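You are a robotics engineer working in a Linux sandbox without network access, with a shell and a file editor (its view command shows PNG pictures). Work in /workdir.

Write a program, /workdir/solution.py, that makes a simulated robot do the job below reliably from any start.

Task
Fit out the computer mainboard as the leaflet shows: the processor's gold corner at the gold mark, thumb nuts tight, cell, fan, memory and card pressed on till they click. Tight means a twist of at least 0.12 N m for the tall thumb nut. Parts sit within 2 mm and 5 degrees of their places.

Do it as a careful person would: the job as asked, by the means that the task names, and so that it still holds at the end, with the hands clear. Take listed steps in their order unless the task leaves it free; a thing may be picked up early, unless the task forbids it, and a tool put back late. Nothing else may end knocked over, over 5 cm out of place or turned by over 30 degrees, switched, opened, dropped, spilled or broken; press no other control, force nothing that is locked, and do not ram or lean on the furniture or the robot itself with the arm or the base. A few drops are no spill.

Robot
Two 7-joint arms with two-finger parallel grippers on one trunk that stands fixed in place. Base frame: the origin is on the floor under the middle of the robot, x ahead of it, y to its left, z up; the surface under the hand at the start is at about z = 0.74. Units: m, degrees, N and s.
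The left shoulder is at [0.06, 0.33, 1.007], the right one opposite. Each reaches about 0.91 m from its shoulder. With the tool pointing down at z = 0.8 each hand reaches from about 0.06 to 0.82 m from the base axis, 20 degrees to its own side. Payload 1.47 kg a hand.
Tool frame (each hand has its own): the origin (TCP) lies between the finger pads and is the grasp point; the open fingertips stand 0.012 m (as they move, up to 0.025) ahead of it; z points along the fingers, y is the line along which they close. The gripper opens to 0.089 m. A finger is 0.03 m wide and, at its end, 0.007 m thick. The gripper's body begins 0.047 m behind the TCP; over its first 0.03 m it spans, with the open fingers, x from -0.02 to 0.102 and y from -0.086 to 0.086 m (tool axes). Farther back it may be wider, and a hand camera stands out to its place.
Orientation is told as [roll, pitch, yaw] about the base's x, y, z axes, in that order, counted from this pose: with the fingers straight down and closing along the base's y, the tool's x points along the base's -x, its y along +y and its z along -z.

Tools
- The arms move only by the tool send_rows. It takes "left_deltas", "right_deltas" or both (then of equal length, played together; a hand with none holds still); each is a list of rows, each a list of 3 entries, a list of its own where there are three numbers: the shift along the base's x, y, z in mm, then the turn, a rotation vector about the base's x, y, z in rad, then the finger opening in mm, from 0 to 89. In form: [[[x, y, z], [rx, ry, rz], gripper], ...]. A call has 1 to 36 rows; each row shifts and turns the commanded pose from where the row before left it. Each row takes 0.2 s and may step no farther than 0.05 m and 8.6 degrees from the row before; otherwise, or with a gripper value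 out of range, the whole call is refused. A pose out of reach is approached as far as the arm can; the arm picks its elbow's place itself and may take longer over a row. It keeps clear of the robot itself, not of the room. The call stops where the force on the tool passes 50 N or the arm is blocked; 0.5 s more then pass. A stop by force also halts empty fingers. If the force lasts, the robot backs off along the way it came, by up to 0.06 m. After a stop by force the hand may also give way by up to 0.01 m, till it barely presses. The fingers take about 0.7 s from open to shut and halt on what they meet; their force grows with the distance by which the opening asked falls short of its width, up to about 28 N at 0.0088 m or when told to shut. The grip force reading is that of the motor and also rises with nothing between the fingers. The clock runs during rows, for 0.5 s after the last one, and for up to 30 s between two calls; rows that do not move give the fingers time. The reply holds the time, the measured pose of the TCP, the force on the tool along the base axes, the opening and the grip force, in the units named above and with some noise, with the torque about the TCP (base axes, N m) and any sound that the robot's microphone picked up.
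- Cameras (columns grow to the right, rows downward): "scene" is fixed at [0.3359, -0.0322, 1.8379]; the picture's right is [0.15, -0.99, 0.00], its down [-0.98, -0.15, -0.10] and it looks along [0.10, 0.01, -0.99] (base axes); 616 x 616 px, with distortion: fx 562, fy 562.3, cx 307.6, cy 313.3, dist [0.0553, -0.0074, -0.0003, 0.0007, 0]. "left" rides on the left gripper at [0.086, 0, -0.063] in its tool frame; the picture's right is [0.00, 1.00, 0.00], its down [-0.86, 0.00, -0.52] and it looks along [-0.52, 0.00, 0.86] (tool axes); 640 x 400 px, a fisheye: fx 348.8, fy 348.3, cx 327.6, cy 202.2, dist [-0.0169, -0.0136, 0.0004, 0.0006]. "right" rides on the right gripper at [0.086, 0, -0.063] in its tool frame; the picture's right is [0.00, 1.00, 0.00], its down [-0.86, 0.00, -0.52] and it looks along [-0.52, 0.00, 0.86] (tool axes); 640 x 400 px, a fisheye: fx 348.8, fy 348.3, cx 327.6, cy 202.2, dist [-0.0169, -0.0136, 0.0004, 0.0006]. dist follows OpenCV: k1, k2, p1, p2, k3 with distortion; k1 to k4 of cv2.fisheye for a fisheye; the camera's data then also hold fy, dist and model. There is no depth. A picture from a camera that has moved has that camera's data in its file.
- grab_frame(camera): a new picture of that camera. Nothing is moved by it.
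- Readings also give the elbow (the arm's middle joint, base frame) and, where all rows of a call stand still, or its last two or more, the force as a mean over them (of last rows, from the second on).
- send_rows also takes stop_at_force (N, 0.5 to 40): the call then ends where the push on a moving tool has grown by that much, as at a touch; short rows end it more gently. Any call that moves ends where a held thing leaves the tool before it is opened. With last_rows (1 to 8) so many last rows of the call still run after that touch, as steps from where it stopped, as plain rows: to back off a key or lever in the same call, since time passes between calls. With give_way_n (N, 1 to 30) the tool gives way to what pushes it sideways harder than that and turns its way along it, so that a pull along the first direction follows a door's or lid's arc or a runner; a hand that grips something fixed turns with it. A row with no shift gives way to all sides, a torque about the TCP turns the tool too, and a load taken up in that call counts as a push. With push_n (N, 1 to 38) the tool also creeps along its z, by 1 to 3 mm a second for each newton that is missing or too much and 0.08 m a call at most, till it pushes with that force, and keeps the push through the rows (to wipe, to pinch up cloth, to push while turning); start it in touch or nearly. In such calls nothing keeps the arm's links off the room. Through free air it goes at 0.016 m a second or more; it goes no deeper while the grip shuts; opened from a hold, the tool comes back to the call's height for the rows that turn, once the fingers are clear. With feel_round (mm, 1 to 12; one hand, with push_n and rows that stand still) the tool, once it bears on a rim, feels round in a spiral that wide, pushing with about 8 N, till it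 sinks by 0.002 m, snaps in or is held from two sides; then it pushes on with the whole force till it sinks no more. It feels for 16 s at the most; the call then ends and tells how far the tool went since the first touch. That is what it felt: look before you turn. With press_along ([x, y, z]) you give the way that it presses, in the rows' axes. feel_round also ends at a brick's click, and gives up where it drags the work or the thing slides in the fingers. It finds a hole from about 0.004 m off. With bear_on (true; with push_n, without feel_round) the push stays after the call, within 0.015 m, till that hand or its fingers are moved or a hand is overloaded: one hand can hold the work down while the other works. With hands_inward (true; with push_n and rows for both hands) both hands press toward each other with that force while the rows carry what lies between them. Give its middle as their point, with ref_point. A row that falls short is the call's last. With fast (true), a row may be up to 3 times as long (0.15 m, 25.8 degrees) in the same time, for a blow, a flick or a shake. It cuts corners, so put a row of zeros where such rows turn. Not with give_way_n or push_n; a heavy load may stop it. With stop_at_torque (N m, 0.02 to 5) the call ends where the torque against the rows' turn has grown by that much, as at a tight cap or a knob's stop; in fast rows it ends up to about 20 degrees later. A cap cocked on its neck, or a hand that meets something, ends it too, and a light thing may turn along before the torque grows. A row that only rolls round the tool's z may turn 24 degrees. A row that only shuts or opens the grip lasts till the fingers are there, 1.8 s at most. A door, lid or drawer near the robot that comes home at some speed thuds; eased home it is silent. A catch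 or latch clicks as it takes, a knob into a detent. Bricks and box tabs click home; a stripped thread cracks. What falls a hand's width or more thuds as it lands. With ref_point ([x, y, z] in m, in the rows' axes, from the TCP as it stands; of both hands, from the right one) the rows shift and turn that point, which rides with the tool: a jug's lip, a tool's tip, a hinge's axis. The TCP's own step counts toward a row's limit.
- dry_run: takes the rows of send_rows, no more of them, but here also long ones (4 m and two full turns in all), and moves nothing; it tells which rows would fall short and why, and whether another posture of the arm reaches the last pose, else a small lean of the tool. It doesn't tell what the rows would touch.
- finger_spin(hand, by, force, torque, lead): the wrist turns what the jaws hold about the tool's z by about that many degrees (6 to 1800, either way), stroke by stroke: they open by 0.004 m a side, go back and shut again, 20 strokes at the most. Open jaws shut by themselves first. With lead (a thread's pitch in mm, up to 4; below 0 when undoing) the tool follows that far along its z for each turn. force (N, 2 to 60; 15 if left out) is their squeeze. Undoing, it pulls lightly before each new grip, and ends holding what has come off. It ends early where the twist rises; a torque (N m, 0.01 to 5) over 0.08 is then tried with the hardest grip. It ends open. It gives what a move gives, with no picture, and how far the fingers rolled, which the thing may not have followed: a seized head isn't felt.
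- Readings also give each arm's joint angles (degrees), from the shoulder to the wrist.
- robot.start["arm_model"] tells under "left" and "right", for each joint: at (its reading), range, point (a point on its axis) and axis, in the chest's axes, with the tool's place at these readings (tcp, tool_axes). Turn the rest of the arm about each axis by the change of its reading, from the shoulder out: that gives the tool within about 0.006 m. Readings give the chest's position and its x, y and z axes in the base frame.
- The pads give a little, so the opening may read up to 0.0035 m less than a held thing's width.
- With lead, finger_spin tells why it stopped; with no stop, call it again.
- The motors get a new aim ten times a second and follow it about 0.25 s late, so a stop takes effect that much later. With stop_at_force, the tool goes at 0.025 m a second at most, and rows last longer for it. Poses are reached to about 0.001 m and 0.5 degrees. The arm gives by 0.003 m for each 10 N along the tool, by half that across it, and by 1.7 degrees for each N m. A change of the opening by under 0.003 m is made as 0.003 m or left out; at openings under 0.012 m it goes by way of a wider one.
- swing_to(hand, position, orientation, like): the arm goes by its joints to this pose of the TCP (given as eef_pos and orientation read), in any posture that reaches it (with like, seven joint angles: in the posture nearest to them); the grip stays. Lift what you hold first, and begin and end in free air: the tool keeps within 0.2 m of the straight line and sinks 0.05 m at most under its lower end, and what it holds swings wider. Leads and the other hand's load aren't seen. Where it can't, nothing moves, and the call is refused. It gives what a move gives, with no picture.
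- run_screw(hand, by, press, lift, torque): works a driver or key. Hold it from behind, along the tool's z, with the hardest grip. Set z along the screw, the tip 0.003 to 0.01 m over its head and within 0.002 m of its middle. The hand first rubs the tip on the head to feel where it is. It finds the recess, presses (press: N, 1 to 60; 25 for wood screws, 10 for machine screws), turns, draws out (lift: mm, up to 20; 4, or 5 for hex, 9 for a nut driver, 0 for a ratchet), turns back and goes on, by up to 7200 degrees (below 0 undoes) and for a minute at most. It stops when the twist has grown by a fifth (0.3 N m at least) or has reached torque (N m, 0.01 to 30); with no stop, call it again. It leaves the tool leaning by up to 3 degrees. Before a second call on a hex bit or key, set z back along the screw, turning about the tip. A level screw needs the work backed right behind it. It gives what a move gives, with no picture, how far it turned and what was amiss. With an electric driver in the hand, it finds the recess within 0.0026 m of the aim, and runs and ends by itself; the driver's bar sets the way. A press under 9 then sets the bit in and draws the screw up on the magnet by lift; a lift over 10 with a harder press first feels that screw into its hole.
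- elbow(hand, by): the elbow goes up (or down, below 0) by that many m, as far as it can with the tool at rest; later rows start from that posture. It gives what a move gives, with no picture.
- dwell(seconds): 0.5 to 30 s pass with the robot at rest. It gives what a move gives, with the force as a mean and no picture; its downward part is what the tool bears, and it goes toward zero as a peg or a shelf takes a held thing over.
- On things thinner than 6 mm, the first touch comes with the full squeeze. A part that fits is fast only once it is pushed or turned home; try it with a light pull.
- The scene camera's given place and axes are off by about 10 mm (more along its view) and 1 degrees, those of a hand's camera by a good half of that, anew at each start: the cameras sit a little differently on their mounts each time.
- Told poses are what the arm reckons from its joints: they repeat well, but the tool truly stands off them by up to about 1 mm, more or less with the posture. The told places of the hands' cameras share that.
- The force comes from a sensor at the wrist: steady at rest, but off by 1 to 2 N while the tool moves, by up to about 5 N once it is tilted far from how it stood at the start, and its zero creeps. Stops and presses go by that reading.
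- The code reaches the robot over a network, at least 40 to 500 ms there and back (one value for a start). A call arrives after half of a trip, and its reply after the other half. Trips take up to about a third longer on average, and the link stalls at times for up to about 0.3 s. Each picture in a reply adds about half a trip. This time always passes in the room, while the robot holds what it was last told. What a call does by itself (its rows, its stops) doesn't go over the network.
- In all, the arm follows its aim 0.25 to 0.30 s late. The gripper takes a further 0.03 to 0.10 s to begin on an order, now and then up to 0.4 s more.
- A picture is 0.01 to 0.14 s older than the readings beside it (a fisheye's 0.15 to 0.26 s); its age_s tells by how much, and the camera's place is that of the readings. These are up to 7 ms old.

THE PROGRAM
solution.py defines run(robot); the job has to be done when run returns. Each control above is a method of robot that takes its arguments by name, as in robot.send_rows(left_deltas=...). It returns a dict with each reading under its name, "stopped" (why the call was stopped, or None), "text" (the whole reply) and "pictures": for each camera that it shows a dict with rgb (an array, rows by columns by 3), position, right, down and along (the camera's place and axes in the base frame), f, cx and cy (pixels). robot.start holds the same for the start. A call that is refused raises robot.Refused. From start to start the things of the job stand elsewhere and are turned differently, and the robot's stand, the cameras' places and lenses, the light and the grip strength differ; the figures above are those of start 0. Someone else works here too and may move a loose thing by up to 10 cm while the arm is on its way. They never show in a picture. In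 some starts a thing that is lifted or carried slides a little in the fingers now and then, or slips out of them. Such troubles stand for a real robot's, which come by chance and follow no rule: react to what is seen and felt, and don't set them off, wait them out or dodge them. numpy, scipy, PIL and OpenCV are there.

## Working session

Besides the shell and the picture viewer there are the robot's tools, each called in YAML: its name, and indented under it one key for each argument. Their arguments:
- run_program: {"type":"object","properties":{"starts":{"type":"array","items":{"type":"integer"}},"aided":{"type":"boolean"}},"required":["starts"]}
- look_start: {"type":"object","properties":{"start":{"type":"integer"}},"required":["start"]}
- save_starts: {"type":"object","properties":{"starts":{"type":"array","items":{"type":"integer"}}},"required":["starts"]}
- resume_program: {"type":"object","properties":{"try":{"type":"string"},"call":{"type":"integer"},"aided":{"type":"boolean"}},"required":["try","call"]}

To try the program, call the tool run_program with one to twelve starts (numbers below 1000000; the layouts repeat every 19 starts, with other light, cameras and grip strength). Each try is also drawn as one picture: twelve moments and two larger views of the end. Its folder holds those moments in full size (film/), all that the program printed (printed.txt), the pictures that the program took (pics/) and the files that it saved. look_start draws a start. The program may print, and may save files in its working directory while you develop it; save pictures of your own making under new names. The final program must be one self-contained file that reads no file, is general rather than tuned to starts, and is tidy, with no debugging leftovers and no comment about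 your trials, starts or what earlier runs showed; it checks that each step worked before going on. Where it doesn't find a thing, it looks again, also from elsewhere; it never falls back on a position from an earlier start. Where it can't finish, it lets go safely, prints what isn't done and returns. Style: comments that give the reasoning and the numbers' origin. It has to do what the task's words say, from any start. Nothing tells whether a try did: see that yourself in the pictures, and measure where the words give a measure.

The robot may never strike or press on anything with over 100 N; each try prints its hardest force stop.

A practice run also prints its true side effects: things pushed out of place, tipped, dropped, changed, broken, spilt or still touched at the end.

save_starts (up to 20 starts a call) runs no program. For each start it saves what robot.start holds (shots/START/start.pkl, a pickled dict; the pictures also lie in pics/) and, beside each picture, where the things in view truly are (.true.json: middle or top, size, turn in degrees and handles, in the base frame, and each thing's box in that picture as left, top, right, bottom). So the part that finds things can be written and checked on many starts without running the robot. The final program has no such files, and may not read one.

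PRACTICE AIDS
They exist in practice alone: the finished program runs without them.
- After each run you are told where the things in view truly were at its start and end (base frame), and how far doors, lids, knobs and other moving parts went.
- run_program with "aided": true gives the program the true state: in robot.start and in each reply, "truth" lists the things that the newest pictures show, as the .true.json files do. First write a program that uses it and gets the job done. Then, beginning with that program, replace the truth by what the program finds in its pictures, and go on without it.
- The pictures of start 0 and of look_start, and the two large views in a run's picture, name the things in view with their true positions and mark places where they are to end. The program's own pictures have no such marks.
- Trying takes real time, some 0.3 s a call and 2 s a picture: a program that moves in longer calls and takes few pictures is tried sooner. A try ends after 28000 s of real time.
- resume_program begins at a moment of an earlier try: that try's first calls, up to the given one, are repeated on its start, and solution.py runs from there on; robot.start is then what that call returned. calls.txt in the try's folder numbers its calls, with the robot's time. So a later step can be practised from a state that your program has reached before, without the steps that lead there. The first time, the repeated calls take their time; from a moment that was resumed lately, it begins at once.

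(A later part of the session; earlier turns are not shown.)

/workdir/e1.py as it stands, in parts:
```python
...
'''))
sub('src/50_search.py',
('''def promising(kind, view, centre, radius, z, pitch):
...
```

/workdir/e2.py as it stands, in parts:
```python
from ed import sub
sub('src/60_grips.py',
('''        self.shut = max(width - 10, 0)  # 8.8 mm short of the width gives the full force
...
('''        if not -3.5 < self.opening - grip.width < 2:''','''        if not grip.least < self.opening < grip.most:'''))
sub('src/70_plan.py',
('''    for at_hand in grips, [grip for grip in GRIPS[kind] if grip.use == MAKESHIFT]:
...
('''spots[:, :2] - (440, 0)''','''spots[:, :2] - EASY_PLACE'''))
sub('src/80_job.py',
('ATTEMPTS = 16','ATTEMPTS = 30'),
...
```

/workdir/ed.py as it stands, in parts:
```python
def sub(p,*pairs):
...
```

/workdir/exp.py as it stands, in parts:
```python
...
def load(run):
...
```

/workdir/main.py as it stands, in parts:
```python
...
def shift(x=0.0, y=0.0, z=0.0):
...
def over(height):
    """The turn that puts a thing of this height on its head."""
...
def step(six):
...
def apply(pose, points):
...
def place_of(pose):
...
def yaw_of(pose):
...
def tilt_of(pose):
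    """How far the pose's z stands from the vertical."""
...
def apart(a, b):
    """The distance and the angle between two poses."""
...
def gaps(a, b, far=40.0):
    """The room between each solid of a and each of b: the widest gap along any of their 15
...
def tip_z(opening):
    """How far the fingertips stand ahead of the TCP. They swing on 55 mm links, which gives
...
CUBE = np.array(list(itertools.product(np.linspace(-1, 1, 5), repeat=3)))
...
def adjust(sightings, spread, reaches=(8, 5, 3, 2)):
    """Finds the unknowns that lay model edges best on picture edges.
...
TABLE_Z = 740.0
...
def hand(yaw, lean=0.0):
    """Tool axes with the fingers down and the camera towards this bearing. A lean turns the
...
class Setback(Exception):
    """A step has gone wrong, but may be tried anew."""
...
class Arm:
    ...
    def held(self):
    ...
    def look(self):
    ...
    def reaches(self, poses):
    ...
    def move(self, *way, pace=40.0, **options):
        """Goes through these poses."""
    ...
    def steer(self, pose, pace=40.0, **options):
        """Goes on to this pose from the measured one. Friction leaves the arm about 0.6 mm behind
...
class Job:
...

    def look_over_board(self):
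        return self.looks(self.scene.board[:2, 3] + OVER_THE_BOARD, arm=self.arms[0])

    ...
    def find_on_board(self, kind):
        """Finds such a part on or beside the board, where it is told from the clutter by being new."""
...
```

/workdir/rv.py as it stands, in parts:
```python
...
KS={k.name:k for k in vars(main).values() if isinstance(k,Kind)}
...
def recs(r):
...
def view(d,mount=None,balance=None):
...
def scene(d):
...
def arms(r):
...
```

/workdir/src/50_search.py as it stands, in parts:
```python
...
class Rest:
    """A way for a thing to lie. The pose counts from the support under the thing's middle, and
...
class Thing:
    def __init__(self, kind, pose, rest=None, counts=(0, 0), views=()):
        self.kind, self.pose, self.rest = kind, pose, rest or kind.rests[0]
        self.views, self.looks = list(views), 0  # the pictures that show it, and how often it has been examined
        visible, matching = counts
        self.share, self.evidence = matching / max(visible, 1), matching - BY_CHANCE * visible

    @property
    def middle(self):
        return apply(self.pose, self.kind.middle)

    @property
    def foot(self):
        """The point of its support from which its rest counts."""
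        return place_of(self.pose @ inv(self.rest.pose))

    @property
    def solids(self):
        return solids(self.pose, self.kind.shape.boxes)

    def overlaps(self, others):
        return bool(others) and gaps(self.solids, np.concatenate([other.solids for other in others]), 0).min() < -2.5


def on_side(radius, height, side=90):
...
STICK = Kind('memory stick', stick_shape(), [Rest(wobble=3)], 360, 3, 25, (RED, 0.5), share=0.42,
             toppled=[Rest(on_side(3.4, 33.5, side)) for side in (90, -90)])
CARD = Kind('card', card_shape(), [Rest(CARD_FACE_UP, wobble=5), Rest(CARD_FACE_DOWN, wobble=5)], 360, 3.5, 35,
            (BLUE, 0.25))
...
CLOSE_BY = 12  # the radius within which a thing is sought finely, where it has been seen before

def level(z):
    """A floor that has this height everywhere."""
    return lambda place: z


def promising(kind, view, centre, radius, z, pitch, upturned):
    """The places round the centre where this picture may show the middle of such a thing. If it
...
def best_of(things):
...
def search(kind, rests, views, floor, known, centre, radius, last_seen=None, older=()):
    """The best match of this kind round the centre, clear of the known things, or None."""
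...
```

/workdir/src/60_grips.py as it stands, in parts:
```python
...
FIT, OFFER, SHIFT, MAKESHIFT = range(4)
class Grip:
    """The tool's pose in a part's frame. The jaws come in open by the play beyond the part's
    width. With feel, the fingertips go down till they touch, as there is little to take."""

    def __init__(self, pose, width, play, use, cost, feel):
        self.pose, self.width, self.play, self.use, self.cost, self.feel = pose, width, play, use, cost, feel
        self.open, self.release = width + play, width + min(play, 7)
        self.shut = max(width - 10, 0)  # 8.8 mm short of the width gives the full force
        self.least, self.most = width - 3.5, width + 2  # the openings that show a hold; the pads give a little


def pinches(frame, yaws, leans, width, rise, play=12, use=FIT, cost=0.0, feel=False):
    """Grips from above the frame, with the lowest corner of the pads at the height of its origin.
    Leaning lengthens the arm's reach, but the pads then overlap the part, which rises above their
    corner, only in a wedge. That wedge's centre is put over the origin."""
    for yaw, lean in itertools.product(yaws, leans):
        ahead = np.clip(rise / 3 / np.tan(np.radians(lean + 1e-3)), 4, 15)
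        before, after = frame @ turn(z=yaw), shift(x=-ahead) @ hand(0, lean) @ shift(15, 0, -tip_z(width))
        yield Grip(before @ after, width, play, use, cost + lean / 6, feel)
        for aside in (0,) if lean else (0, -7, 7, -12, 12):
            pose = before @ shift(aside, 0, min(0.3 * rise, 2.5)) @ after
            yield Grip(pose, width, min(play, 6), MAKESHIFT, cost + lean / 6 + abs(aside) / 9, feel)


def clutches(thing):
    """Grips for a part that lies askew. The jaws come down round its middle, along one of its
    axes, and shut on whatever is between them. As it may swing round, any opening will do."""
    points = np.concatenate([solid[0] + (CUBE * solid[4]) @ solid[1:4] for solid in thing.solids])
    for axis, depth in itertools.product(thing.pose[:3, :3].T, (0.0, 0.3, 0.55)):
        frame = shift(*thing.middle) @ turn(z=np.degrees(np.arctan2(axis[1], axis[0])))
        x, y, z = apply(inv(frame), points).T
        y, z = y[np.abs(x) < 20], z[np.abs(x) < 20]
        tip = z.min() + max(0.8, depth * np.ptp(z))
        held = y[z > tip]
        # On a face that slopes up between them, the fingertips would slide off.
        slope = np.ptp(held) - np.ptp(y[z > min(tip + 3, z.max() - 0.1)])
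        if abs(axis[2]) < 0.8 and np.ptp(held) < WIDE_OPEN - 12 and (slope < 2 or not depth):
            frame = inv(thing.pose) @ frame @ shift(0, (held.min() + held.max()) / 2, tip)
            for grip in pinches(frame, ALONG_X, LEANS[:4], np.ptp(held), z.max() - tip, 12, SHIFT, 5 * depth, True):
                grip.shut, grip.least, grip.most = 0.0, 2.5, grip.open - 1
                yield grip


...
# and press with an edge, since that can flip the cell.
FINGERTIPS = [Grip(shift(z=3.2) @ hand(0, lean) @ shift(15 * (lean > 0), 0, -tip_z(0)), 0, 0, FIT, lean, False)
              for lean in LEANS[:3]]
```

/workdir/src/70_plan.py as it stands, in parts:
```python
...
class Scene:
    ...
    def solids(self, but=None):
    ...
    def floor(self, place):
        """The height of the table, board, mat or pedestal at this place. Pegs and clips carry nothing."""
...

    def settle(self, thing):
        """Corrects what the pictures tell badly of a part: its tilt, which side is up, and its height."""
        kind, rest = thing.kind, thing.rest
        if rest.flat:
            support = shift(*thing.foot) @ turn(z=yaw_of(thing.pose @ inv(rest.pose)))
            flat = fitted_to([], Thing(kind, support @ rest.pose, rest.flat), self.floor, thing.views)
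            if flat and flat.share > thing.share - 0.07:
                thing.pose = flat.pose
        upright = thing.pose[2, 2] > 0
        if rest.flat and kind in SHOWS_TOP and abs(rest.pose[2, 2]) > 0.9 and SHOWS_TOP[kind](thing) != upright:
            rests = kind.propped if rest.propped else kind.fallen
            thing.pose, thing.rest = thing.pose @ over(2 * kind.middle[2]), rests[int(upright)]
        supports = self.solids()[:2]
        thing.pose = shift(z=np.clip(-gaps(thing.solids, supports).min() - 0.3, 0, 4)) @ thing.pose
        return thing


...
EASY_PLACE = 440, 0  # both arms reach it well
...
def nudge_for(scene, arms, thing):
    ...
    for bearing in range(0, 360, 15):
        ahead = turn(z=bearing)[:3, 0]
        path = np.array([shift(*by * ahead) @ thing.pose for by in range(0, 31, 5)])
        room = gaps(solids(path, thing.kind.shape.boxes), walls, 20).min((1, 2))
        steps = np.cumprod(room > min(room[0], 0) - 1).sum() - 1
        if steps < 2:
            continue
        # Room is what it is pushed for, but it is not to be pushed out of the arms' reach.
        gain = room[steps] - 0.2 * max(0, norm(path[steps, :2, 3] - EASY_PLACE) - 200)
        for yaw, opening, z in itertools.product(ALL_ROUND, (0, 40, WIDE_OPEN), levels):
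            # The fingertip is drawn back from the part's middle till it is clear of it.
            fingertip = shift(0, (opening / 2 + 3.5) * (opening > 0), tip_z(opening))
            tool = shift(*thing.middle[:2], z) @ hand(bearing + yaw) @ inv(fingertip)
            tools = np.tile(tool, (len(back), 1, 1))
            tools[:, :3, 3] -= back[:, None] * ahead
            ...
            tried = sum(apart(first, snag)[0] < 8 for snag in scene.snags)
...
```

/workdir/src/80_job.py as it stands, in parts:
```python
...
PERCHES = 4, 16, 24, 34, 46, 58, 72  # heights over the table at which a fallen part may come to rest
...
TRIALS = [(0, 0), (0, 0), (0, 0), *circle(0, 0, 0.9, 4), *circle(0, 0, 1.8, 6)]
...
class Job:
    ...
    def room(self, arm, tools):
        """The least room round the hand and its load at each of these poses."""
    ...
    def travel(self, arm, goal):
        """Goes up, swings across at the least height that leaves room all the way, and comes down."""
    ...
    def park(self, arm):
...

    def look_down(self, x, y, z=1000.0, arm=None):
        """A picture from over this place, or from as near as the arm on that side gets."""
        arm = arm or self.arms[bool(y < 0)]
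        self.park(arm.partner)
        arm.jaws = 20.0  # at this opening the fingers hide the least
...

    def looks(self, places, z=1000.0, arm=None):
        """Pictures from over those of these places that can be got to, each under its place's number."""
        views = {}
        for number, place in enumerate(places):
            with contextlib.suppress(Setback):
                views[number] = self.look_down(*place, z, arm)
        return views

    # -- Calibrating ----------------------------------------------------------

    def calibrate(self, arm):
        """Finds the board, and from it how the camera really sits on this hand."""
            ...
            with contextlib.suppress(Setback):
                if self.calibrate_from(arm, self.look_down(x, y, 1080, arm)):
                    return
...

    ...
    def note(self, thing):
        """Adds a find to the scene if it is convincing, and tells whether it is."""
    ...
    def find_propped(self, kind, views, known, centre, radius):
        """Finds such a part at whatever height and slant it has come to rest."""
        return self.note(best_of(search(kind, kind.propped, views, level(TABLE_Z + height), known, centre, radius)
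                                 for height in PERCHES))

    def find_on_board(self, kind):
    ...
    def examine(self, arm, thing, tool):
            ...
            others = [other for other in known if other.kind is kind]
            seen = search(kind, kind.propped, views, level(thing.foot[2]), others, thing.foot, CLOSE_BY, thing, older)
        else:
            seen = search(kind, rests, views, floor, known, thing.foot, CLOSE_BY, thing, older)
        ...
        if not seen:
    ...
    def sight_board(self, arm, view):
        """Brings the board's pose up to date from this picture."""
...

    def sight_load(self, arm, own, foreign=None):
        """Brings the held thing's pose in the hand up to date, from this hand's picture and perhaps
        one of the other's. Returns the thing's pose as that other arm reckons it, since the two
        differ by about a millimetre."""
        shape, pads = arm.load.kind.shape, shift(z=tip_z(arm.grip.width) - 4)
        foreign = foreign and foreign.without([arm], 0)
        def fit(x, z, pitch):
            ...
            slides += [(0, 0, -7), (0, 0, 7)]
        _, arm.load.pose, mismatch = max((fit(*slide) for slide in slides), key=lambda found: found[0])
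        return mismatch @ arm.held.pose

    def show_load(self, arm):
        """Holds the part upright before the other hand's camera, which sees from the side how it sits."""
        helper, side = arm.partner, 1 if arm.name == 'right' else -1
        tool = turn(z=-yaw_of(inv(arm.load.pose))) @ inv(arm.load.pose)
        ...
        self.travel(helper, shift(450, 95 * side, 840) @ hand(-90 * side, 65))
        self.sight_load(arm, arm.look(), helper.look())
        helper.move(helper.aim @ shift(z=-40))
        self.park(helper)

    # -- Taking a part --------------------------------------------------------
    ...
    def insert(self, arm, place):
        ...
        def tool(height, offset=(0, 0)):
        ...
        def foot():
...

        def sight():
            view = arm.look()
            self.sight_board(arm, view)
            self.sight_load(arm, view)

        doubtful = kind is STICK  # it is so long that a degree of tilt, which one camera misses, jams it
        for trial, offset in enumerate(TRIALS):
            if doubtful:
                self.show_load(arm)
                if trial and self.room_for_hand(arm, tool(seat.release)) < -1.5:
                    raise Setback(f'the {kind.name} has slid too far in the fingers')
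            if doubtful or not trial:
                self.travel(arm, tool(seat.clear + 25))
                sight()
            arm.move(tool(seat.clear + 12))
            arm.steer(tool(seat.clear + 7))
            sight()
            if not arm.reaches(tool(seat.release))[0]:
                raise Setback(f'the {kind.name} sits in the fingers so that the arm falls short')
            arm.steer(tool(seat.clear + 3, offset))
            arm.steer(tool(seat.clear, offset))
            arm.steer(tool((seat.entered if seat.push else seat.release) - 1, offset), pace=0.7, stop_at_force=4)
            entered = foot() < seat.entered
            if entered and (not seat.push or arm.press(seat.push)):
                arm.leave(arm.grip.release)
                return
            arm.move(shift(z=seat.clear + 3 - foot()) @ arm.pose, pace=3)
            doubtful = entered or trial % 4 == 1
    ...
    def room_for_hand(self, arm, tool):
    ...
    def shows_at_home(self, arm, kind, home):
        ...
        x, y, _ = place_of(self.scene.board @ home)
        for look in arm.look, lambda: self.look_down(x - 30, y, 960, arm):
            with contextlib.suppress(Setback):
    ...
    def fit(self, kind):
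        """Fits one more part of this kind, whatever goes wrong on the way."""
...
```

```bash
cd /workdir && cat > k45.py <<'EOF'
from rv import *
def own(v,pose):
    pads=shift(z=tip_z(6.8)-4)
    f=lambda c: inv(v.camera.mount)@pads@step(c)@inv(pads)@pose
    x,n=adjust([(v,STICK.shape,f)],[1.5,0.3,0.7,0.4,2,0.4]); return pads@step(x)@inv(pads)@pose,x
for r in sys.argv[1:]:
    try: R=recs(r)
    except Exception: continue
    ref=None
    for i,d in enumerate(R):
        if 'insert' not in d['stack'] or d['arm'] not in d['loads'] or d['loads'][d['arm']][0]!='memory stick': continue
        v=view(d)
        if 'show_load' in d['stack']:
            nxt=[e for e in R[i+2:i+3] if d['arm'] in e['loads']]
            if not nxt: continue
            old=ref; ref=nxt[0]['loads'][d['arm']][1]; p0,x0=own(v,ref)
            g=GRIPS[STICK][d['loads'][d['arm']][2]]
            print('\n',r,d['n'],'g%d'%d['loads'][d['arm']][2],'out %.1f'%(ref@g.pose)[2,3],'own(%.1f,%.1f,%.1f°)'%(x0[0],x0[2],x0[4]),end=' ')
        else:
            p,x=own(v,ref); print('d(%.1f %.1f°)'%apart(p,p0),end=' ')
EOF
python3 k45.py $(for s in 0 1 2 3 4 5 6 7 8 9 10 11; do echo 34_$s; done) $(ls runs | grep ^031 | sed 's/031_start/31_/') | cut -c1-220
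```

```text
 34_0 128 g0 out -0.3 own(-0.5,-0.0,-1.1°) d(0.2 0.2°) d(0.1 0.1°) 
 34_0 330 g50 out 0.4 own(-0.2,0.2,-1.0°) d(0.0 0.9°) d(0.1 1.0°) 
 34_0 444 g50 out 0.3 own(0.3,0.2,-1.2°) d(0.1 0.1°) d(0.1 0.1°) 
 34_1 128 g0 out 0.1 own(-0.1,-0.0,-0.5°) d(0.3 1.8°) d(0.3 1.9°) d(0.3 1.9°) 
 34_1 186 g0 out 0.8 own(-0.1,0.1,-0.5°) d(0.1 0.1°) d(0.1 0.2°) 
 34_1 270 g72 out -0.6 own(-0.7,0.0,-0.3°) d(0.3 0.2°) d(0.3 0.2°) 
 34_2 128 g0 out -0.4 own(0.5,0.2,-1.8°) d(0.1 0.1°) d(0.1 0.1°) 
 34_2 312 g50 out 0.7 own(0.6,0.2,-1.5°) d(0.0 0.1°) d(0.0 0.1°) d(0.0 0.1°) 
 34_3 128 g0 out 0.5 own(-0.4,0.1,-1.1°) d(0.1 0.1°) d(0.1 0.1°) 
 34_3 907 g50 out 0.9 own(-0.2,0.1,-0.8°) d(0.2 0.3°) d(0.2 0.2°) 
 34_4 129 g0 out 0.5 own(-0.0,0.1,-0.9°) d(0.1 0.1°) d(0.1 0.2°) 
 34_4 222 g44 out -0.5 own(0.6,0.1,-1.5°) d(0.4 0.3°) d(0.3 0.3°) 
 34_4 256 g44 out 2.1 own(-0.0,0.1,-0.4°) d(0.4 0.4°) d(0.3 0.3°) 
 34_4 292 g44 out 1.8 own(-0.1,0.1,-0.3°) d(0.5 0.6°) d(0.6 0.6°) 
 34_4 329 g44 out 5.1 own(-0.1,0.1,-0.2°) d(0.1 0.0°) d(0.1 0.0°) 
 34_4 367 g44 out 2.4 own(0.0,0.1,0.3°) d(0.1 0.1°) d(0.1 0.1°) 
 34_4 403 g44 out 1.8 own(-0.0,0.1,-0.1°) d(0.4 0.5°) d(0.4 0.5°) 
 34_4 440 g44 out 0.7 own(0.0,0.0,-1.6°) d(1.5 1.5°) d(1.5 1.5°) 
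 34_4 476 g44 out 1.1 own(-0.1,0.0,-0.5°) 
 34_4 613 g50 out 0.5 own(0.2,0.2,-1.1°) d(0.0 0.0°) d(0.1 0.1°) 
 34_5 144 g0 out -0.0 own(0.1,0.1,-1.1°) d(0.3 0.2°) d(0.3 0.2°) 
 34_5 254 g72 out 0.5 own(-0.1,0.0,-0.3°) d(0.7 0.3°) d(0.7 0.3°) 
 34_6 128 g0 out -0.4 own(0.1,0.1,-1.2°) d(0.2 0.1°) d(0.2 0.1°) 
 34_6 216 g50 out -0.4 own(-0.0,0.0,-1.0°) d(0.1 0.1°) d(0.1 0.1°) 
 34_7 176 g8 out 0.8 own(0.3,0.2,-1.4°) d(0.1 0.1°) d(0.1 0.2°) 
 34_7 246 g44 out 0.2 own(-0.3,0.0,-0.8°) d(0.1 0.1°) d(0.1 0.1°) 
 34_8 128 g0 out 0.9 own(-0.5,0.1,-0.9°) d(0.2 0.1°) d(0.2 0.1°) 
 34_8 329 g50 out 0.4 own(-0.2,0.1,-0.6°) d(0.1 0.1°) d(0.1 0.1°) 
 34_9 176 g30 out 0.7 own(-0.5,-0.0,0.1°) d(0.1 0.0°) d(0.2 0.0°) 
 34_9 310 g72 out 0.7 own(-0.3,-0.0,-0.0°) d(0.1 0.2°) d(0.2 0.2°) 
 34_10 128 g0 out -1.2 own(0.7,0.1,-1.1°) d(0.4 0.4°) d(0.4 0.4°) 
 34_10 215 g52 out 0.5 own(0.0,0.1,-1.1°) d(0.1 0.1°) d(0.2 0.2°) 
 34_11 148 g22 out -0.8 own(-0.0,0.0,-0.0°) d(0.2 0.1°) d(0.2 0.1°) 
 34_11 179 g22 out -0.9 own(-0.0,0.0,-0.1°) d(0.2 0.2°) d(0.2 0.2°) 
 34_11 244 g44 out 0.2 own(-0.3,0.1,-0.9°) d(0.1 0.1°) d(0.1 0.1°) 
 31_228 941 g0 out -0.8 own(-0.5,0.0,-0.8°) d(0.3 0.2°) d(0.2 0.2°) 
 31_228 985 g44 out -1.3 own(-0.4,0.0,-0.9°) d(0.1 0.1°) d(0.1 0.1°) 
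 31_229 929 g0 out -0.7 own(0.1,0.1,-1.1°) d(0.1 0.1°) d(0.2 1.2°) d(0.2 0.6°) 
 31_229 957 g0 out 5.1 own(0.2,0.2,-1.2°) d(0.3 0.3°) d(0.3 0.3°) 
 31_229 1001 g44 out -0.6 own(0.1,0.1,-1.3°) d(0.4 0.5°) d(0.5 0.5°) 
 31_229 1032 g44 out -1.1 own(0.2,0.2,-1.7°) d(0.6 0.7°) d(0.6 0.6°) 
 31_230 1026 g0 out -0.3 own(-0.5,0.0,-1.1°) d(0.1 0.1°) d(0.1 0.0°) 
 31_230 1071 g44 out 0.4 own(-0.4,0.1,-1.2°) d(0.3 0.3°) d(0.3 0.3°) 
 31_231 978 g0 out -0.1 own(-0.4,0.1,-1.1°) d(0.2 0.2°) d(0.2 0.2°) 
 31_231 1022 g44 out -1.0 own(-0.5,0.0,-1.1°) d(0.2 0.2°) d(0.2 0.2°) 
 31_232 839 g0 out 0.6 own(-0.2,0.0,-0.5°) d(0.1 0.1°) d(0.1 0.1°) d(0.1 0.1°) 
 31_232 890 g44 out 1.5 own(-0.1,0.0,-0.5°) d(0.1 0.0°) d(0.2 0.1°) 
 31_235 968 g0 out 0.8 own(-0.4,0.0,-0.9°) d(0.2 0.2°) d(0.2 0.2°) 
 31_235 1018 g44 out -0.8 own(-0.3,0.1,-1.0°) d(0.1 0.2°) d(0.1 0.2°) 
 31_236 960 g0 out -0.5 own(-0.7,0.1,-1.3°) d(0.4 0.4°) d(0.3 0.3°) 
 31_236 1005 g44 out 0.1 own(-0.5,0.1,-1.0°) d(0.3 0.3°) d(0.3 0.3°) 
 31_239 817 g0 out 0.1 own(-0.4,0.0,-0.8°) d(0.2 0.2°) d(0.2 0.2°) 
 31_239 868 g44 out -0.2 own(-0.4,0.0,-1.0°) d(0.0 0.1°) d(0.0 0.1°) 
 31_240 907 g0 out -0.5 own(0.0,0.1,-1.0°) d(0.9 0.9°) d(0.9 1.0°) d(1.1 0.7°) 
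 31_240 935 g0 out 2.5 own(0.1,0.1,-1.0°) d(0.1 0.1°) d(0.1 0.1°) 
 31_240 978 g44 out -0.3 own(0.1,0.1,-0.9°) d(0.1 0.0°) d(0.1 0.0°) 
 31_241 830 g0 out -0.1 own(0.1,0.1,-0.8°) d(0.1 0.1°) d(0.1 0.0°) 
 31_241 875 g44 out 0.5 own(-0.0,0.1,-0.7°) d(0.2 0.1°) d(0.2 0.2°) 
```

```bash
cd /workdir && cat > e50.py <<'EOF'
from ed import sub
sub('src/80_job.py',
('''    def sight_load(self, arm, own, foreign=None):
        """Brings the held thing's pose in the hand up to date, from this hand's picture and perhaps
        one of the other's. Returns the thing's pose as that other arm reckons it, since the two
        differ by about a millimetre."""
''','''    def load_in(self, arm, own, foreign=None):
        """The held thing's pose in the hand, from this hand's picture and perhaps one of the other's,
        and the shift by which that other arm reckons it elsewhere, which is about a millimetre."""
'''),
('''        _, arm.load.pose, mismatch = max((fit(*slide) for slide in slides), key=lambda found: found[0])
        return mismatch @ arm.held.pose

    def show_load(self, arm):
        """Holds the part upright before the other hand's camera, which sees from the side how it sits."""
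''','''        return max((fit(*slide) for slide in slides), key=lambda found: found[0])[1:]

    def sight_load(self, arm, own, foreign=None):
        """Brings the held thing's pose in the hand up to date, and returns it as the other arm reckons it."""
        arm.load.pose, mismatch = self.load_in(arm, own, foreign)
        return mismatch @ arm.held.pose

    def has_slid(self, arm, earlier, view):
        """Whether the held thing sits otherwise in these two pictures of this hand. Fits of one and
        the same hold differ by up to 0.6 mm and 1 degree."""
        distance, angle = apart(self.load_in(arm, earlier)[0], self.load_in(arm, view)[0])
        return distance > 0.65 or angle > 1.1

    def show_load(self, arm):
        """Holds the part upright before the other hand's camera, which sees from the side how it
        sits. Returns this hand's picture of that moment."""
'''),
('''        self.sight_load(arm, arm.look(), helper.look())
        helper.move(helper.aim @ shift(z=-40))
        self.park(helper)
''','''        own = arm.look()
        self.sight_load(arm, own, helper.look())
        helper.move(helper.aim @ shift(z=-40))
        self.park(helper)
        return own
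'''),
('''        def sight():
            view = arm.look()
            self.sight_board(arm, view)
            self.sight_load(arm, view)

        doubtful = kind is STICK  # it is so long that a degree of tilt, which one camera misses, jams it
        for trial, offset in enumerate(TRIALS):
            if doubtful:
                self.show_load(arm)
                if trial and self.room_for_hand(arm, tool(seat.release)) < -1.5:
                    raise Setback(f'the {kind.name} has slid too far in the fingers')
            if doubtful or not trial:
                self.travel(arm, tool(seat.clear + 25))
                sight()
            arm.move(tool(seat.clear + 12))
            arm.steer(tool(seat.clear + 7))
            sight()
            if not arm.reaches(tool(seat.release))[0]:
''','''        def sight():
            view = arm.look()
            self.sight_board(arm, view)
            if kind is not STICK:
                self.sight_load(arm, view)
            return view

        # A stick is so long that a degree of tilt jams it. One camera misses that much, so it
        # only has to tell whether the stick still sits as two have seen it.
        doubtful, shown = kind is STICK, None
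        for trial, offset in enumerate(TRIALS):
            if doubtful:
                shown = self.show_load(arm)
                drawn_out = (arm.load.pose @ arm.grip.pose)[2, 3] > max(arm.grip.rise - 3, 2.5)
                if drawn_out or (trial and self.room_for_hand(arm, tool(seat.release)) < -1.5):
                    raise Setback(f'the {kind.name} has slid too far in the fingers')
            if doubtful or not trial:
                self.travel(arm, tool(seat.clear + 25))
                sight()
            arm.move(tool(seat.clear + 12))
            arm.steer(tool(seat.clear + 7))
            view = sight()
            doubtful = kind is STICK and self.has_slid(arm, shown, view)
            if doubtful:
                continue
            if not arm.reaches(tool(seat.release))[0]:
'''),
('''        return self.note(best_of(search(kind, kind.propped, views, level(TABLE_Z + height), known, centre, radius)
                                 for height in PERCHES))
''','''        finds = (search(kind, kind.propped, views, self.scene.perch(TABLE_Z + height), known, centre, radius)
                 for height in PERCHES)
        return self.note(best_of(find for find in finds if find and self.scene.sunk(find) < 5))
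'''),
('''            seen = search(kind, kind.propped, views, level(thing.foot[2]), others, thing.foot, CLOSE_BY, thing, older)
''','''            perch = self.scene.perch(thing.foot[2])
            seen = search(kind, kind.propped, views, perch, others, thing.foot, CLOSE_BY, thing, older)
'''),
('''    def looks(self, places, z=1000.0, arm=None):
        """Pictures from over those of these places that can be got to, each under its place's number."""
        views = {}
        for number, place in enumerate(places):
            with contextlib.suppress(Setback):
                views[number] = self.look_down(*place, z, arm)
        return views
''','''    def looks(self, places, z=1000.0, arm=None):
        """Pictures from over those of these places that can be got to, each under its place's number.
        Unless an arm is named, the one on that side is tried first."""
        views = {}
        for number, (x, y) in enumerate(places):
            for looker in [arm] if arm else self.arms[::-1 if y < 0 else 1]:
                with contextlib.suppress(Setback):
                    views[number] = self.look_down(looker, x, y, z)
                    break
        return views
'''),
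('''    def look_down(self, x, y, z=1000.0, arm=None):
        """A picture from over this place, or from as near as the arm on that side gets."""
        arm = arm or self.arms[bool(y < 0)]
''','''    def look_down(self, arm, x, y, z):
        """A picture from over this place, or from as near as the arm gets."""
'''),
('self.look_down(x, y, 1080, arm)','self.look_down(arm, x, y, 1080)'),
('self.look_down(x - 30, y, 960, arm)','self.look_down(arm, x - 30, y, 960)'),
)
sub('src/70_plan.py',
('''    def settle(self, thing):
''','''    def perch(self, z):
        """A floor that is raised to this height, for what is propped up on other things."""
        return lambda place: max(z, self.floor(place))

    def sunk(self, thing):
        """How deep the thing seems to stick in the table or in the board's tray."""
        return -gaps(thing.solids, self.solids()[:2]).min()

    def settle(self, thing):
'''),
('''        supports = self.solids()[:2]
        thing.pose = shift(z=np.clip(-gaps(thing.solids, supports).min() - 0.3, 0, 4)) @ thing.pose
''','''        thing.pose = shift(z=np.clip(self.sunk(thing) - 0.3, 0, 4)) @ thing.pose
'''),
('''        gain = room[steps] - 0.2 * max(0, norm(path[steps, :2, 3] - EASY_PLACE) - 200)
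''','''        gain = room[steps] - 0.2 * max(0, norm(path[steps, :2, 3] - EASY_PLACE) - 200)
        gain -= np.ptp(thing.points @ ahead) / 20  # it tips most easily across its narrow side
'''))
sub('src/50_search.py',
('''def level(z):
    """A floor that has this height everywhere."""
    return lambda place: z


''',''),
('''    def overlaps(self, others):
''','''    @property
    def points(self):
        return np.concatenate([solid[0] + (CUBE * solid[4]) @ solid[1:4] for solid in self.solids])

    def overlaps(self, others):
'''),
('''             toppled=[Rest(on_side(3.4, 33.5, side)) for side in (90, -90)])
''','''             toppled=[*(Rest(on_side(3.4, 33.5, side)) for side in (90, -90)), Rest(over(33.5)),
                      *(Rest(on_side(14.5, 33.5, side), wobble=12, leaning=True) for side in (30, -30))])
'''))
sub('src/60_grips.py',
('''    width. With feel, the fingertips go down till they touch, as there is little to take."""

    def __init__(self, pose, width, play, use, cost, feel):
        self.pose, self.width, self.play, self.use, self.cost, self.feel = pose, width, play, use, cost, feel
''','''    width, and the part rises so far between the pads. With feel, the fingertips go down till they
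    touch, as there is little to take."""

    def __init__(self, pose, width, rise, play, use, cost, feel):
        self.pose, self.width, self.rise, self.play = pose, width, rise, play
        self.use, self.cost, self.feel = use, cost, feel
'''),
('Grip(before @ after, width, play, use','Grip(before @ after, width, rise, play, use'),
('Grip(pose, width, min(play, 6)','Grip(pose, width, rise, min(play, 6)'),
('-tip_z(0)), 0, 0, FIT','-tip_z(0)), 0, 0, 0, FIT'),
('''    points = np.concatenate([solid[0] + (CUBE * solid[4]) @ solid[1:4] for solid in thing.solids])
''',''),
('apply(inv(frame), points).T','apply(inv(frame), thing.points).T'))
EOF
python3 e50.py; grep -n "level(" src/*.py; cat dev.py | head -60; cat st.sh; ./st.sh 34_5 0 | head -60
```

```text
import glob,pickle,sys,copy,time
src=''.join(open(f).read() for f in sorted(glob.glob('/workdir/src/*.py')))
open('/workdir/main.py','w').write(src)
sys.path.insert(0,'/workdir')
from main import *
import main
from PIL import Image
np.set_printoptions(precision=2,suppress=True,linewidth=170)
def save(path,im): Image.fromarray(np.ascontiguousarray(np.clip(im,0,255).astype(np.uint8))).save(path)
def tile(ims,cols):
    h=max(i.shape[0] for i in ims); w=max(i.shape[1] for i in ims)
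    W=np.zeros((h*((len(ims)+cols-1)//cols),w*cols,3),np.uint8)
    for j,i in enumerate(ims):
        if i.ndim==2: i=np.dstack([i]*3)
        W[(j//cols)*h:(j//cols)*h+i.shape[0],(j%cols)*w:(j%cols)*w+i.shape[1]]=np.clip(i,0,255)
    return W
def draw(view,items,scale=2,crop=None,size=None,label=''):
    """items: (shape,pose) in base frame; green=match, red=miss"""
    pts=[];res=[]
    for shape,pose in items:
        pieces,px,nr=view.outline(shape,inv(view.pose)@pose)
        if not len(pieces): continue
        off,st=view.edges_near(pieces,px,nr,2); ok=np.clip(st/CLEAR_EDGE-0.5,0,1)*np.clip(2-1.4*np.abs(off),0,1)>0.5
        res.append((px,nr,ok)); pts.append(px)
    x0,y0,x1,y1=0,0,640,400
    if crop is not None and pts:
        P=np.vstack(pts); c=(P.min(0)+P.max(0))/2; h=max((P.max(0)-P.min(0)).max()/2+crop,20)
        x0,y0,x1,y1=int(c[0]-h),int(c[1]-h),int(c[0]-h)+int(2*h),int(c[1]-h)+int(2*h)
    if size: scale=size/(x1-x0)
    M=np.array([[scale,0,-x0*scale],[0,scale,-y0*scale]],float)
    im=cv2.warpAffine(view.raw,M,(int((x1-x0)*scale),int((y1-y0)*scale)),flags=cv2.INTER_CUBIC)
    for px,nr,ok in res:
        for p,n,o in zip(px,nr,ok):
            q=(p-[x0,y0])*scale; t=n[::-1]*[1,-1]*1.5
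            cv2.line(im,tuple(np.int32((q-t)*16)),tuple(np.int32((q+t)*16)),(0,255,0) if o else (255,0,255),1,cv2.LINE_AA,4)
    cv2.putText(im,label,(3,14),0,0.45,(255,255,0))
    return im
from scipy.optimize import least_squares
def fitdims(make,p0,vp,reaches=(4,3,2,2),sig=2.0,fixed=()):
    """make(p)->Shape with constant piece count; vp: list of (view, pose)"""
    p=np.array(p0,float); p0=p.copy(); n0=len(make(p).pieces)
    for reach in reaches:
        S=make(p); base=S.pieces[:,0].copy(); J=[]
        for i in range(len(p)):
            for e in (0.01,-0.01):
                q=p.copy(); q[i]+=e; T=make(q)
                if len(T.pieces)==len(base): break
            J.append((T.pieces[:,0]-base)/e)
        J=np.array(J); key={tuple(pc.ravel()):i for i,pc in enumerate(S.pieces)}
        F=[]
        for v,pose in vp:
            rel=inv(v.pose)@pose; pc,px,nr=v.outline(S,rel)
            if not len(pc): continue
            off,st=v.edges_near(pc,px,nr,reach); ok=st>CLEAR_EDGE; idx=np.array([key[tuple(a.ravel())] for a in pc])[ok]
            F.append((v,rel,idx,(px+off[:,None]*nr)[ok],nr[ok]))
        def f(d):
            P=base+np.einsum('i,inj->nj',d,J)
            return np.concatenate([np.sum((v.pixels(apply(rel,P[idx]))-e)*nr,1) for v,rel,idx,e,nr in F]+[(p+d-p0)/np.where(np.isin(np.arange(len(p)),fixed),0.001,sig)*0.3])
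        r=least_squares(f,np.zeros(len(p)),loss='cauchy',f_scale=0.4); p=p+r.x
    return p,np.median(np.abs(r.fun)),len(r.fun)
#!/bin/bash
# st.sh RUN_START fromDrop : compact story
G='^@' W=${W:-150} ./lg $1 | awk -v k=$2 '/DROP/{n++} n>=k' | grep -v -E '@ (board|PRINT|pick_up|release $|load|show_load|press from|lowered|insert|nudge|put_down|hand_over)' | sed -e 's/memory stick/stk/g; s/the fingers did not get hold of the/NOHOLD/; s/lies otherwise than it seemed/OTHERWISE/; s/has slipped out of the fingers/SLIPPED/; s/ 1[5-9]:[0-9:]*$//; s/ 2[0-3]:[0-9:]*$//; s/^@ //; s/share //; s/setback //' | sed -n "${3:-1},${4:-70}p"
calibrate right
table 740.46
polish [583.3 96.5 756.9] yaw 86.3 tilt 0.0 0.88 [-8.5 7.5 -5.5]
calibrate left
table 740.06
polish [583.3 95.8 756.5] yaw 86.1 tilt 0.0 0.89 [-1.7 -0.7 1.9]
survey 11
note True leaflet [796.3 113.2 740.2] yaw 0.7 tilt 60.2 0.74 ev 51 rest 0
note True peg mat [627.9 360.7 739.7] yaw -89.9 tilt 0.3 0.71 ev 212 rest 0
note True clip mat [657.9 -135.6 740.] yaw 91.6 tilt 0.2 0.74 ev 88 rest 0
note True stk [656.7 -102.5 745.4] yaw -88.1 tilt 3.3 0.60 ev 179 rest 0
note True stk [656. -61. 745.9] yaw -88.8 tilt 0.3 0.58 ev 144 rest 0
note True card [736.7 -186.9 745.7] yaw 16.3 tilt 91.1 0.67 ev 225 rest 0
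note True fan [494.3 -226.3 739.7] yaw 32.4 tilt 0.0 0.86 ev 135 rest 0
note True heat sink [379.6 -36.2 740.4] yaw 141.3 tilt 0.1 0.76 ev 345 rest 0
note True processor [559.7 305.4 751.2] yaw -90.1 tilt 0.0 0.84 ev 235 rest 0
note True thumb nut [768.5 185.6 746.2] yaw 143.0 tilt 83.7 0.65 ev 69 rest 0
note True thumb nut [675.6 325. 747.3] yaw -127.3 tilt 81.6 0.63 ev 52 rest 0
note True thumb nut [723.8 334.6 746.3] yaw -33.0 tilt 84.7 0.60 ev 64 rest 0
note True thumb nut [802.5 385.5 745.1] yaw -40.2 tilt 84.4 0.61 ev 37 rest 0
note True cell [559.6 390.2 750.9] yaw -0.0 tilt 0.0 1.00 ev 34 rest 0
note True spacer [395.5 262.5 740.2] yaw 0.6 tilt 0.0 0.94 ev 103 rest 0
note True spacer [591.5 455.4 744.] yaw -0.5 tilt 0.0 0.89 ev 94 rest 0
note True spacer [497.2 241.7 740.1] yaw -0.5 tilt 0.0 0.93 ev 75 rest 0
note True spacer [493.5 391.7 740.1] yaw -0.1 tilt 0.0 0.90 ev 64 rest 0
PLAN stk [656.9 -103.4 762.1] right g0(F w7 c0.0) cost 1.5 to [54. 21.4 1.] 0s
examine stk [656.9 -102.7 743.9] yaw -88.2 tilt 1.7 0.58 ev 77 rest 0 moved [0.1 0.2 -1.5] 3s
hold True 6.8 of 6.8 [0.1 0. -0.5]
DROP stk at [659.7 -103.4 773.6]
the stk SLIPPED
seek stk [659.8 -103.9 830.5]
note True stk [660.2 -102.1 743.7] yaw -88.3 tilt 5.0 0.70 ev 112 rest 1
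PLAN stk [655.9 -61. 762.7] right g0(F w7 c0.0) cost 0.7 to [54. 21.4 1.] 0s
examine stk [656.2 -60.1 744.4] yaw -88.5 tilt 2.9 0.66 ev 82 rest 0 moved [0.2 0. -1.6] 1s
hold True 6.8 of 6.8 [-0.1 0. -0.1]
the stk SLIPPED
seek stk [656. -61. 780.3]
note True stk [656. -59.8 743.9] yaw -88.3 tilt 3.4 0.65 ev 92 rest 1
PLAN stk [660.2 -103.5 760.4] right g0(F w7 c0.0) cost 1.9 to [54. 21.4 1.] 0s
examine stk [660. -101.9 743.9] yaw -88.4 tilt 5.4 0.59 ev 156 rest 1 moved [-0.2 0. 0.1] 6s
hold True 6.8 of 6.8 [-0.6 0. 0.3]
pressed True [53.8 21.6 0.8] yaw -0.1 tilt 0.2
release [53.8 21.6 0.8] yaw -0.1 tilt 0.2
DONE stk
PLAN stk [656. -60.8 760.6] right g44(F w7 c0.5) cost 7.7 to [73. 21.4 1.] 0s
examine stk [654.7 -60. 744.8] yaw -88.1 tilt 5.3 0.48 ev 81 rest 1 moved [-1.3 -0.7 0.9] 3s
hold True 6.8 of 6.8 [0.7 0. -0.5]
DROP stk at [656.7 -62.2 774.9]
the stk SLIPPED
seek stk [656.6 -64. 831.8]
note True stk [656.7 -64.6 750.3] yaw -72.7 tilt 82.4 0.59 ev 97 rest 2
PLAN stk [657.5 -81.2 752.5] left g128(S w34 c0.0) STAGE cost 23.1 to [11.5 187.8 -12.8] 11s
examine stk [656.9 -64.3 752.4] yaw -89.8 tilt 84.5 0.55 ev 178 rest 2 moved [-0. 0.2 1.5] 6s
hold True 34.0 of 33.5 [0.3 0. -1.4]
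release [11.2 187.7 -12.2] yaw 135.5 tilt 90.0
seek stk [380.1 119.8 744.1]
note True stk [396.4 120. 743.2] yaw -179.3 tilt 90.0 0.47 ev 61 rest 2
PLAN stk [379.7 120. 743.2] right g98(O w34 c0.0) > g72(F w7 c1.2) cost 10.4 to [73. 21.4 1.] 0s
examine stk [396.5 120.1 743.2] yaw 88.3 tilt 90.0 0.58 ev 182 rest 2 moved [0.1 0.1 0.] 2s
hold True 34.0 of 33.5 [-0.9 0. -0.4]
```

```bash
cd /workdir && ./st.sh 34_5 2 14 50 | cut -c1-150; G='^@' ./lg 34_5 | grep -n "examine" | sed -n 6,12p | cut -c1-160; head -c 600 runs/034_start5/log.txt; cat lg
```

```text
hold True 6.8 of 6.8 [-0.6 0. 0.2]
release [-125.1 177.8 62.5] yaw 3.3 tilt 45.0
the stk SLIPPED
seek stk [567.4 170.8 783.7]
note True stk [597.4 164.6 741.3] yaw 88.3 tilt 2.1 0.53 ev 24 rest 4B
find_on_board stk True 25s
PLAN NUDGE stk [597.4 164.6 741.3] yaw 88.3 tilt 2.1 0.53 ev 24 rest 4B 6s
examine stk [601. 164.4 746.] yaw 88.1 tilt 7.9 0.53 ev 24 rest 4B moved [1.2 -0.1 4.6] 2s
PLAN NUDGE stk [601. 164.4 746.] yaw 88.1 tilt 7.9 0.53 ev 24 rest 4B 5s
seek stk [598.8 165.1 762.5]
note True stk [565.9 172.5 763.5] yaw 86.5 tilt 27.6 0.79 ev 131 rest 4B
find_on_board stk True 23s
PLAN NUDGE stk [565.9 172.5 763.5] yaw 86.5 tilt 27.6 0.79 ev 131 rest 4B 2s
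examine stk [566. 172.5 763.4] yaw 86.4 tilt 27.5 0.79 ev 132 rest 4B moved [0. -0. -0.] 1s
PLAN NUDGE stk [566. 172.5 763.4] yaw 86.4 tilt 27.5 0.79 ev 132 rest 4B 2s
seek stk [565.5 164.8 778.3]
note True stk [573.1 172.7 745.] yaw -88.2 tilt 32.7 0.56 ev 39 rest 5B
find_on_board stk True 32s
PLAN NUDGE stk [573.1 172.7 745.] yaw -88.2 tilt 32.7 0.56 ev 39 rest 5B 4s
examine stk [566.1 173.1 764.] yaw 86.7 tilt 28.9 0.79 ev 152 rest 6B moved [-4.8 0.9 19.5] 1s
PLAN NUDGE stk [566.1 173.1 764.] yaw 86.7 tilt 28.9 0.79 ev 152 rest 6B 1s
seek stk [565.6 165. 778.6]
note True stk [567.2 173. 741.1] yaw 85.9 tilt 3.1 0.59 ev 58 rest 4B
find_on_board stk True 21s
PLAN NUDGE stk [567.2 173. 741.1] yaw 85.9 tilt 3.1 0.59 ev 58 rest 4B 3s
examine stk [567.4 172.9 741.2] yaw 85.9 tilt 3.1 0.53 ev 71 rest 4B moved [0.2 0. 0.1] 2s
PLAN NUDGE stk [567.4 172.9 741.2] yaw 85.9 tilt 3.1 0.53 ev 71 rest 4B 3s
seek stk [566.7 172.3 757.9]
note True stk [566.3 171.9 739.3] yaw 85.9 tilt 2.5 0.66 ev 70 rest 4B
find_on_board stk True 22s
PLAN NUDGE stk [566.3 171.9 739.3] yaw 85.9 tilt 2.5 0.66 ev 70 rest 4B 5s
the stk is not where it was
seek stk [566.2 171.1 756.1]
find_on_board stk False 28s
find stk False 0s
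find_on_board stk False 23s
survey 11
79:@ examine memory stick [396.5 120.1 743.2] yaw 88.3 tilt 90.0 share 0.58 ev 182 rest 2 moved [0.1 0.1 0.] 2s
101:@ examine memory stick [601. 164.4 746.] yaw 88.1 tilt 7.9 share 0.53 ev 24 rest 4B moved [1.2 -0.1 4.6] 2s
109:@ examine memory stick [566. 172.5 763.4] yaw 86.4 tilt 27.5 share 0.79 ev 132 rest 4B moved [0. -0. -0.] 1s
117:@ examine memory stick [566.1 173.1 764.] yaw 86.7 tilt 28.9 share 0.79 ev 152 rest 6B moved [-4.8 0.9 19.5] 1s
125:@ examine memory stick [567.4 172.9 741.2] yaw 85.9 tilt 3.1 share 0.53 ev 71 rest 4B moved [0.2 0. 0.1] 2s
145:@ examine memory stick [567.3 181.2 742.2] yaw 86.1 tilt 20.6 share 0.54 ev 66 rest 6B moved [-0. 0. -0.1] 2s
170:@ examine memory stick [567.4 171.5 742.] yaw 85.9 tilt 2.9 share 0.54 ev 53 rest 4B moved [-4.8 6. 9.] 1s
@ calibrate right
#1 t=3 L swing   -> [329.7, 380.3, 979.6] [0.1, 0.1, -179.8] F [0.2, 0.0, -0.1] T [0.0, 0.03, 0.0] o88.7 0.1 q [-10, -41, 0, 150, 0, 71, -10]  (1.8s)
#2 t=5 L send_ 3 rows [-0. -0.  0.] 0deg g88.0  -> [329.8, 380.3, 979.9] [0.1, 0.1, -180.0] F [-0.1, 0.1, -0.1] T [-0.01, -0.01, 0.01] o88.7 0.1 q [-10, -41, 0, 150, 0, 71, -10]  (0.6s)
#3 t=10 R swing   -> [518.1, -9.9, 981.7] [0.2, 31.1, -179.9] F [0.0, 0.3, -0.1] T [-0.04, -0.01, -0.02] o88.7 0.0 q [30, 2, 10, 121, -34, 37, 64]  (2.0s)
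#4 t=12 R send_ 3 rows [ 0.  -0.1  0. ] 0deg g20.0  -> [518.0, -9.9, 981.8] [0.2, 31.1, -17#!/bin/bash
# lg run[_startN] [from] [to]
r=${1%%_*}; s=${1#*_}; [ "$s" = "$1" ] && s='*'
f=$(ls -d /workdir/runs/$(printf %03d $r)_start$s | head -1)/log.txt
grep -v '^#[0-9]* pic' $f | sed -e 's/send_ //; s/ rows / /; s/, /,/g; s/([0-9.]*s)$//; s/ t=[0-9]*//; s/stop_at_force/F/; s/ 0deg//; s/  */ /g; s/\[ /[/g; s/ \]/]/g' | sed -e "${NOQ:-s/ q \[[^]]*\]//}" | grep -E "${G:-.}" | cut -c1-${W:-220} | sed -n "${2:-1},${3:-\$}p"
```

```bash
cd /workdir && cat > k46.py <<'EOF'
from rv import *
# replays find_on_board offline: python3 k46.py RUN kind
r=sys.argv[1]; kind=KS[sys.argv[2]]; R=recs(r); lim=[int(a) for a in sys.argv[3:]]
base=None; i=0; A=arms(r); A[0].partner,A[1].partner=A[1],A[0]
while i<len(R):
    d=R[i]
    if d['stack'][-2:]==['look_over_board','look']:
        grp=[e for e in R[i:i+3] if e['stack']==d['stack']]; i+=len(grp)
        if 'find_on_board' not in d['stack']: base=grp; continue
        if lim and not lim[0]<=d['n']<=lim[1]: continue
        j=Job.__new__(Job); j.scene=scene(d); j.doubted=[]
        j.board_views={k:view(e) for k,e in enumerate(base)}
        j.look_over_board=lambda: {k:view(e) for k,e in enumerate(grp)}
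        t=time.time(); ok=j.find_on_board(kind)
        th=j.scene.things[-1]
        print(d['n'],ok,'%.0fs'%(time.time()-t),end=' ')
        if ok:
            print(place_of(inv(j.scene.board)@th.pose),'yaw %.0f tilt %.0f share %.2f ev %.0f rest %d'%(yaw_of(inv(j.scene.board)@th.pose),tilt_of(th.pose),th.share,th.evidence,kind.propped.index(th.rest)))
            pickle.dump((j.scene.board,th.pose,kind.propped.index(th.rest)),open('/tmp/f_%s_%d.pkl'%(r,d['n']),'wb'))
        else: print()
    else: i+=1
EOF
(python3 k46.py 34_5 "memory stick" 0 420 > /tmp/a.txt 2>&1 &) ; python3 k46.py 34_1 "memory stick" 0 640; sleep 20; cat /tmp/a.txt
```

```text
(no output)
```

```bash
cd /workdir && python3 -c "
from rv import *
R=recs('34_5')
for d in R[25:70]: print(d['n'],d['stack'])
" | head -50
```

```text
97 ['attempt', 'pick_up', 'examine']
109 ['seek']
112 ['seek']
115 ['attempt', 'pick_up', 'examine']
117 ['attempt', 'pick_up', 'examine']
125 ['seek']
128 ['seek']
131 ['attempt', 'pick_up', 'examine']
133 ['attempt', 'pick_up', 'examine']
144 ['attempt', 'insert', 'show_load']
145 ['attempt', 'insert', 'show_load']
151 ['attempt', 'insert']
154 ['attempt', 'insert']
173 ['attempt', 'pick_up', 'examine']
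175 ['attempt', 'pick_up', 'examine']
187 ['seek']
190 ['seek']
195 ['attempt', 'pick_up', 'examine']
197 ['attempt', 'pick_up', 'examine']
206 ['attempt', 'put_down']
214 ['seek']
217 ['seek']
222 ['attempt', 'pick_up', 'examine']
224 ['attempt', 'pick_up', 'examine']
233 ['attempt', 'hand_over']
237 ['attempt', 'hand_over']
238 ['attempt', 'hand_over']
244 ['attempt', 'hand_over']
245 ['attempt', 'hand_over']
254 ['attempt', 'insert', 'show_load']
255 ['attempt', 'insert', 'show_load']
262 ['attempt', 'insert']
265 ['attempt', 'insert']
272 ['seek', 'find_on_board', 'look_over_board']
275 ['seek', 'find_on_board', 'look_over_board']
278 ['seek', 'find_on_board', 'look_over_board']
281 ['attempt', 'nudge', 'examine']
283 ['attempt', 'nudge', 'examine']
291 ['seek', 'find_on_board', 'look_over_board']
294 ['seek', 'find_on_board', 'look_over_board']
297 ['seek', 'find_on_board', 'look_over_board']
300 ['attempt', 'nudge', 'examine']
302 ['attempt', 'nudge', 'examine']
310 ['seek', 'find_on_board', 'look_over_board']
313 ['seek', 'find_on_board', 'look_over_board']
```

```bash
cd /workdir && sed -i "s/d\['stack'\]\[-2:\]==\['look_over_board','look'\]/d['stack'][-1:]==['look_over_board']/" k46.py && (python3 k46.py 34_5 "memory stick" 0 380 > /tmp/a.txt 2>&1 &) ; sleep 1; python3 k46.py 34_1 "memory stick" 0 640; sleep 45; cat /tmp/a.txt
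```

```text
Still running in the background as job /tmp/bash_jobs.1000/78bb996e5014 (pid 14978).
```

```bash
cat /tmp/a.txt; cat /tmp/bash_jobs.1000/78bb996e5014/stdout; ps aux | grep k46 | head
```

```text
272 True 41s [75.35 22.12  7.01] yaw 0 tilt 27 share 0.72 ev 112 rest 5
291 True 38s [75.3  22.21  6.78] yaw 0 tilt 27 share 0.77 ev 132 rest 5
310 True 55s [75.75 22.15  6.7 ] yaw 0 tilt 29 share 0.72 ev 112 rest 5
333 True 43s [81.93 22.17  1.91] yaw 0 tilt 44 share 0.68 ev 118 rest 5
356 False 46s 
370 False 67s 
agent    15007  0.0  0.0   4320  2656 ?        S    16:29   0:00 grep k46
```

```bash
cd /workdir && kill -- -$(cat /tmp/bash_jobs.1000/78bb996e5014/pid); cat /tmp/bash_jobs.1000/78bb996e5014/stdout; python3 rv.py 34_5 272 300 333 356 359 362
```

```text
(no output)
```

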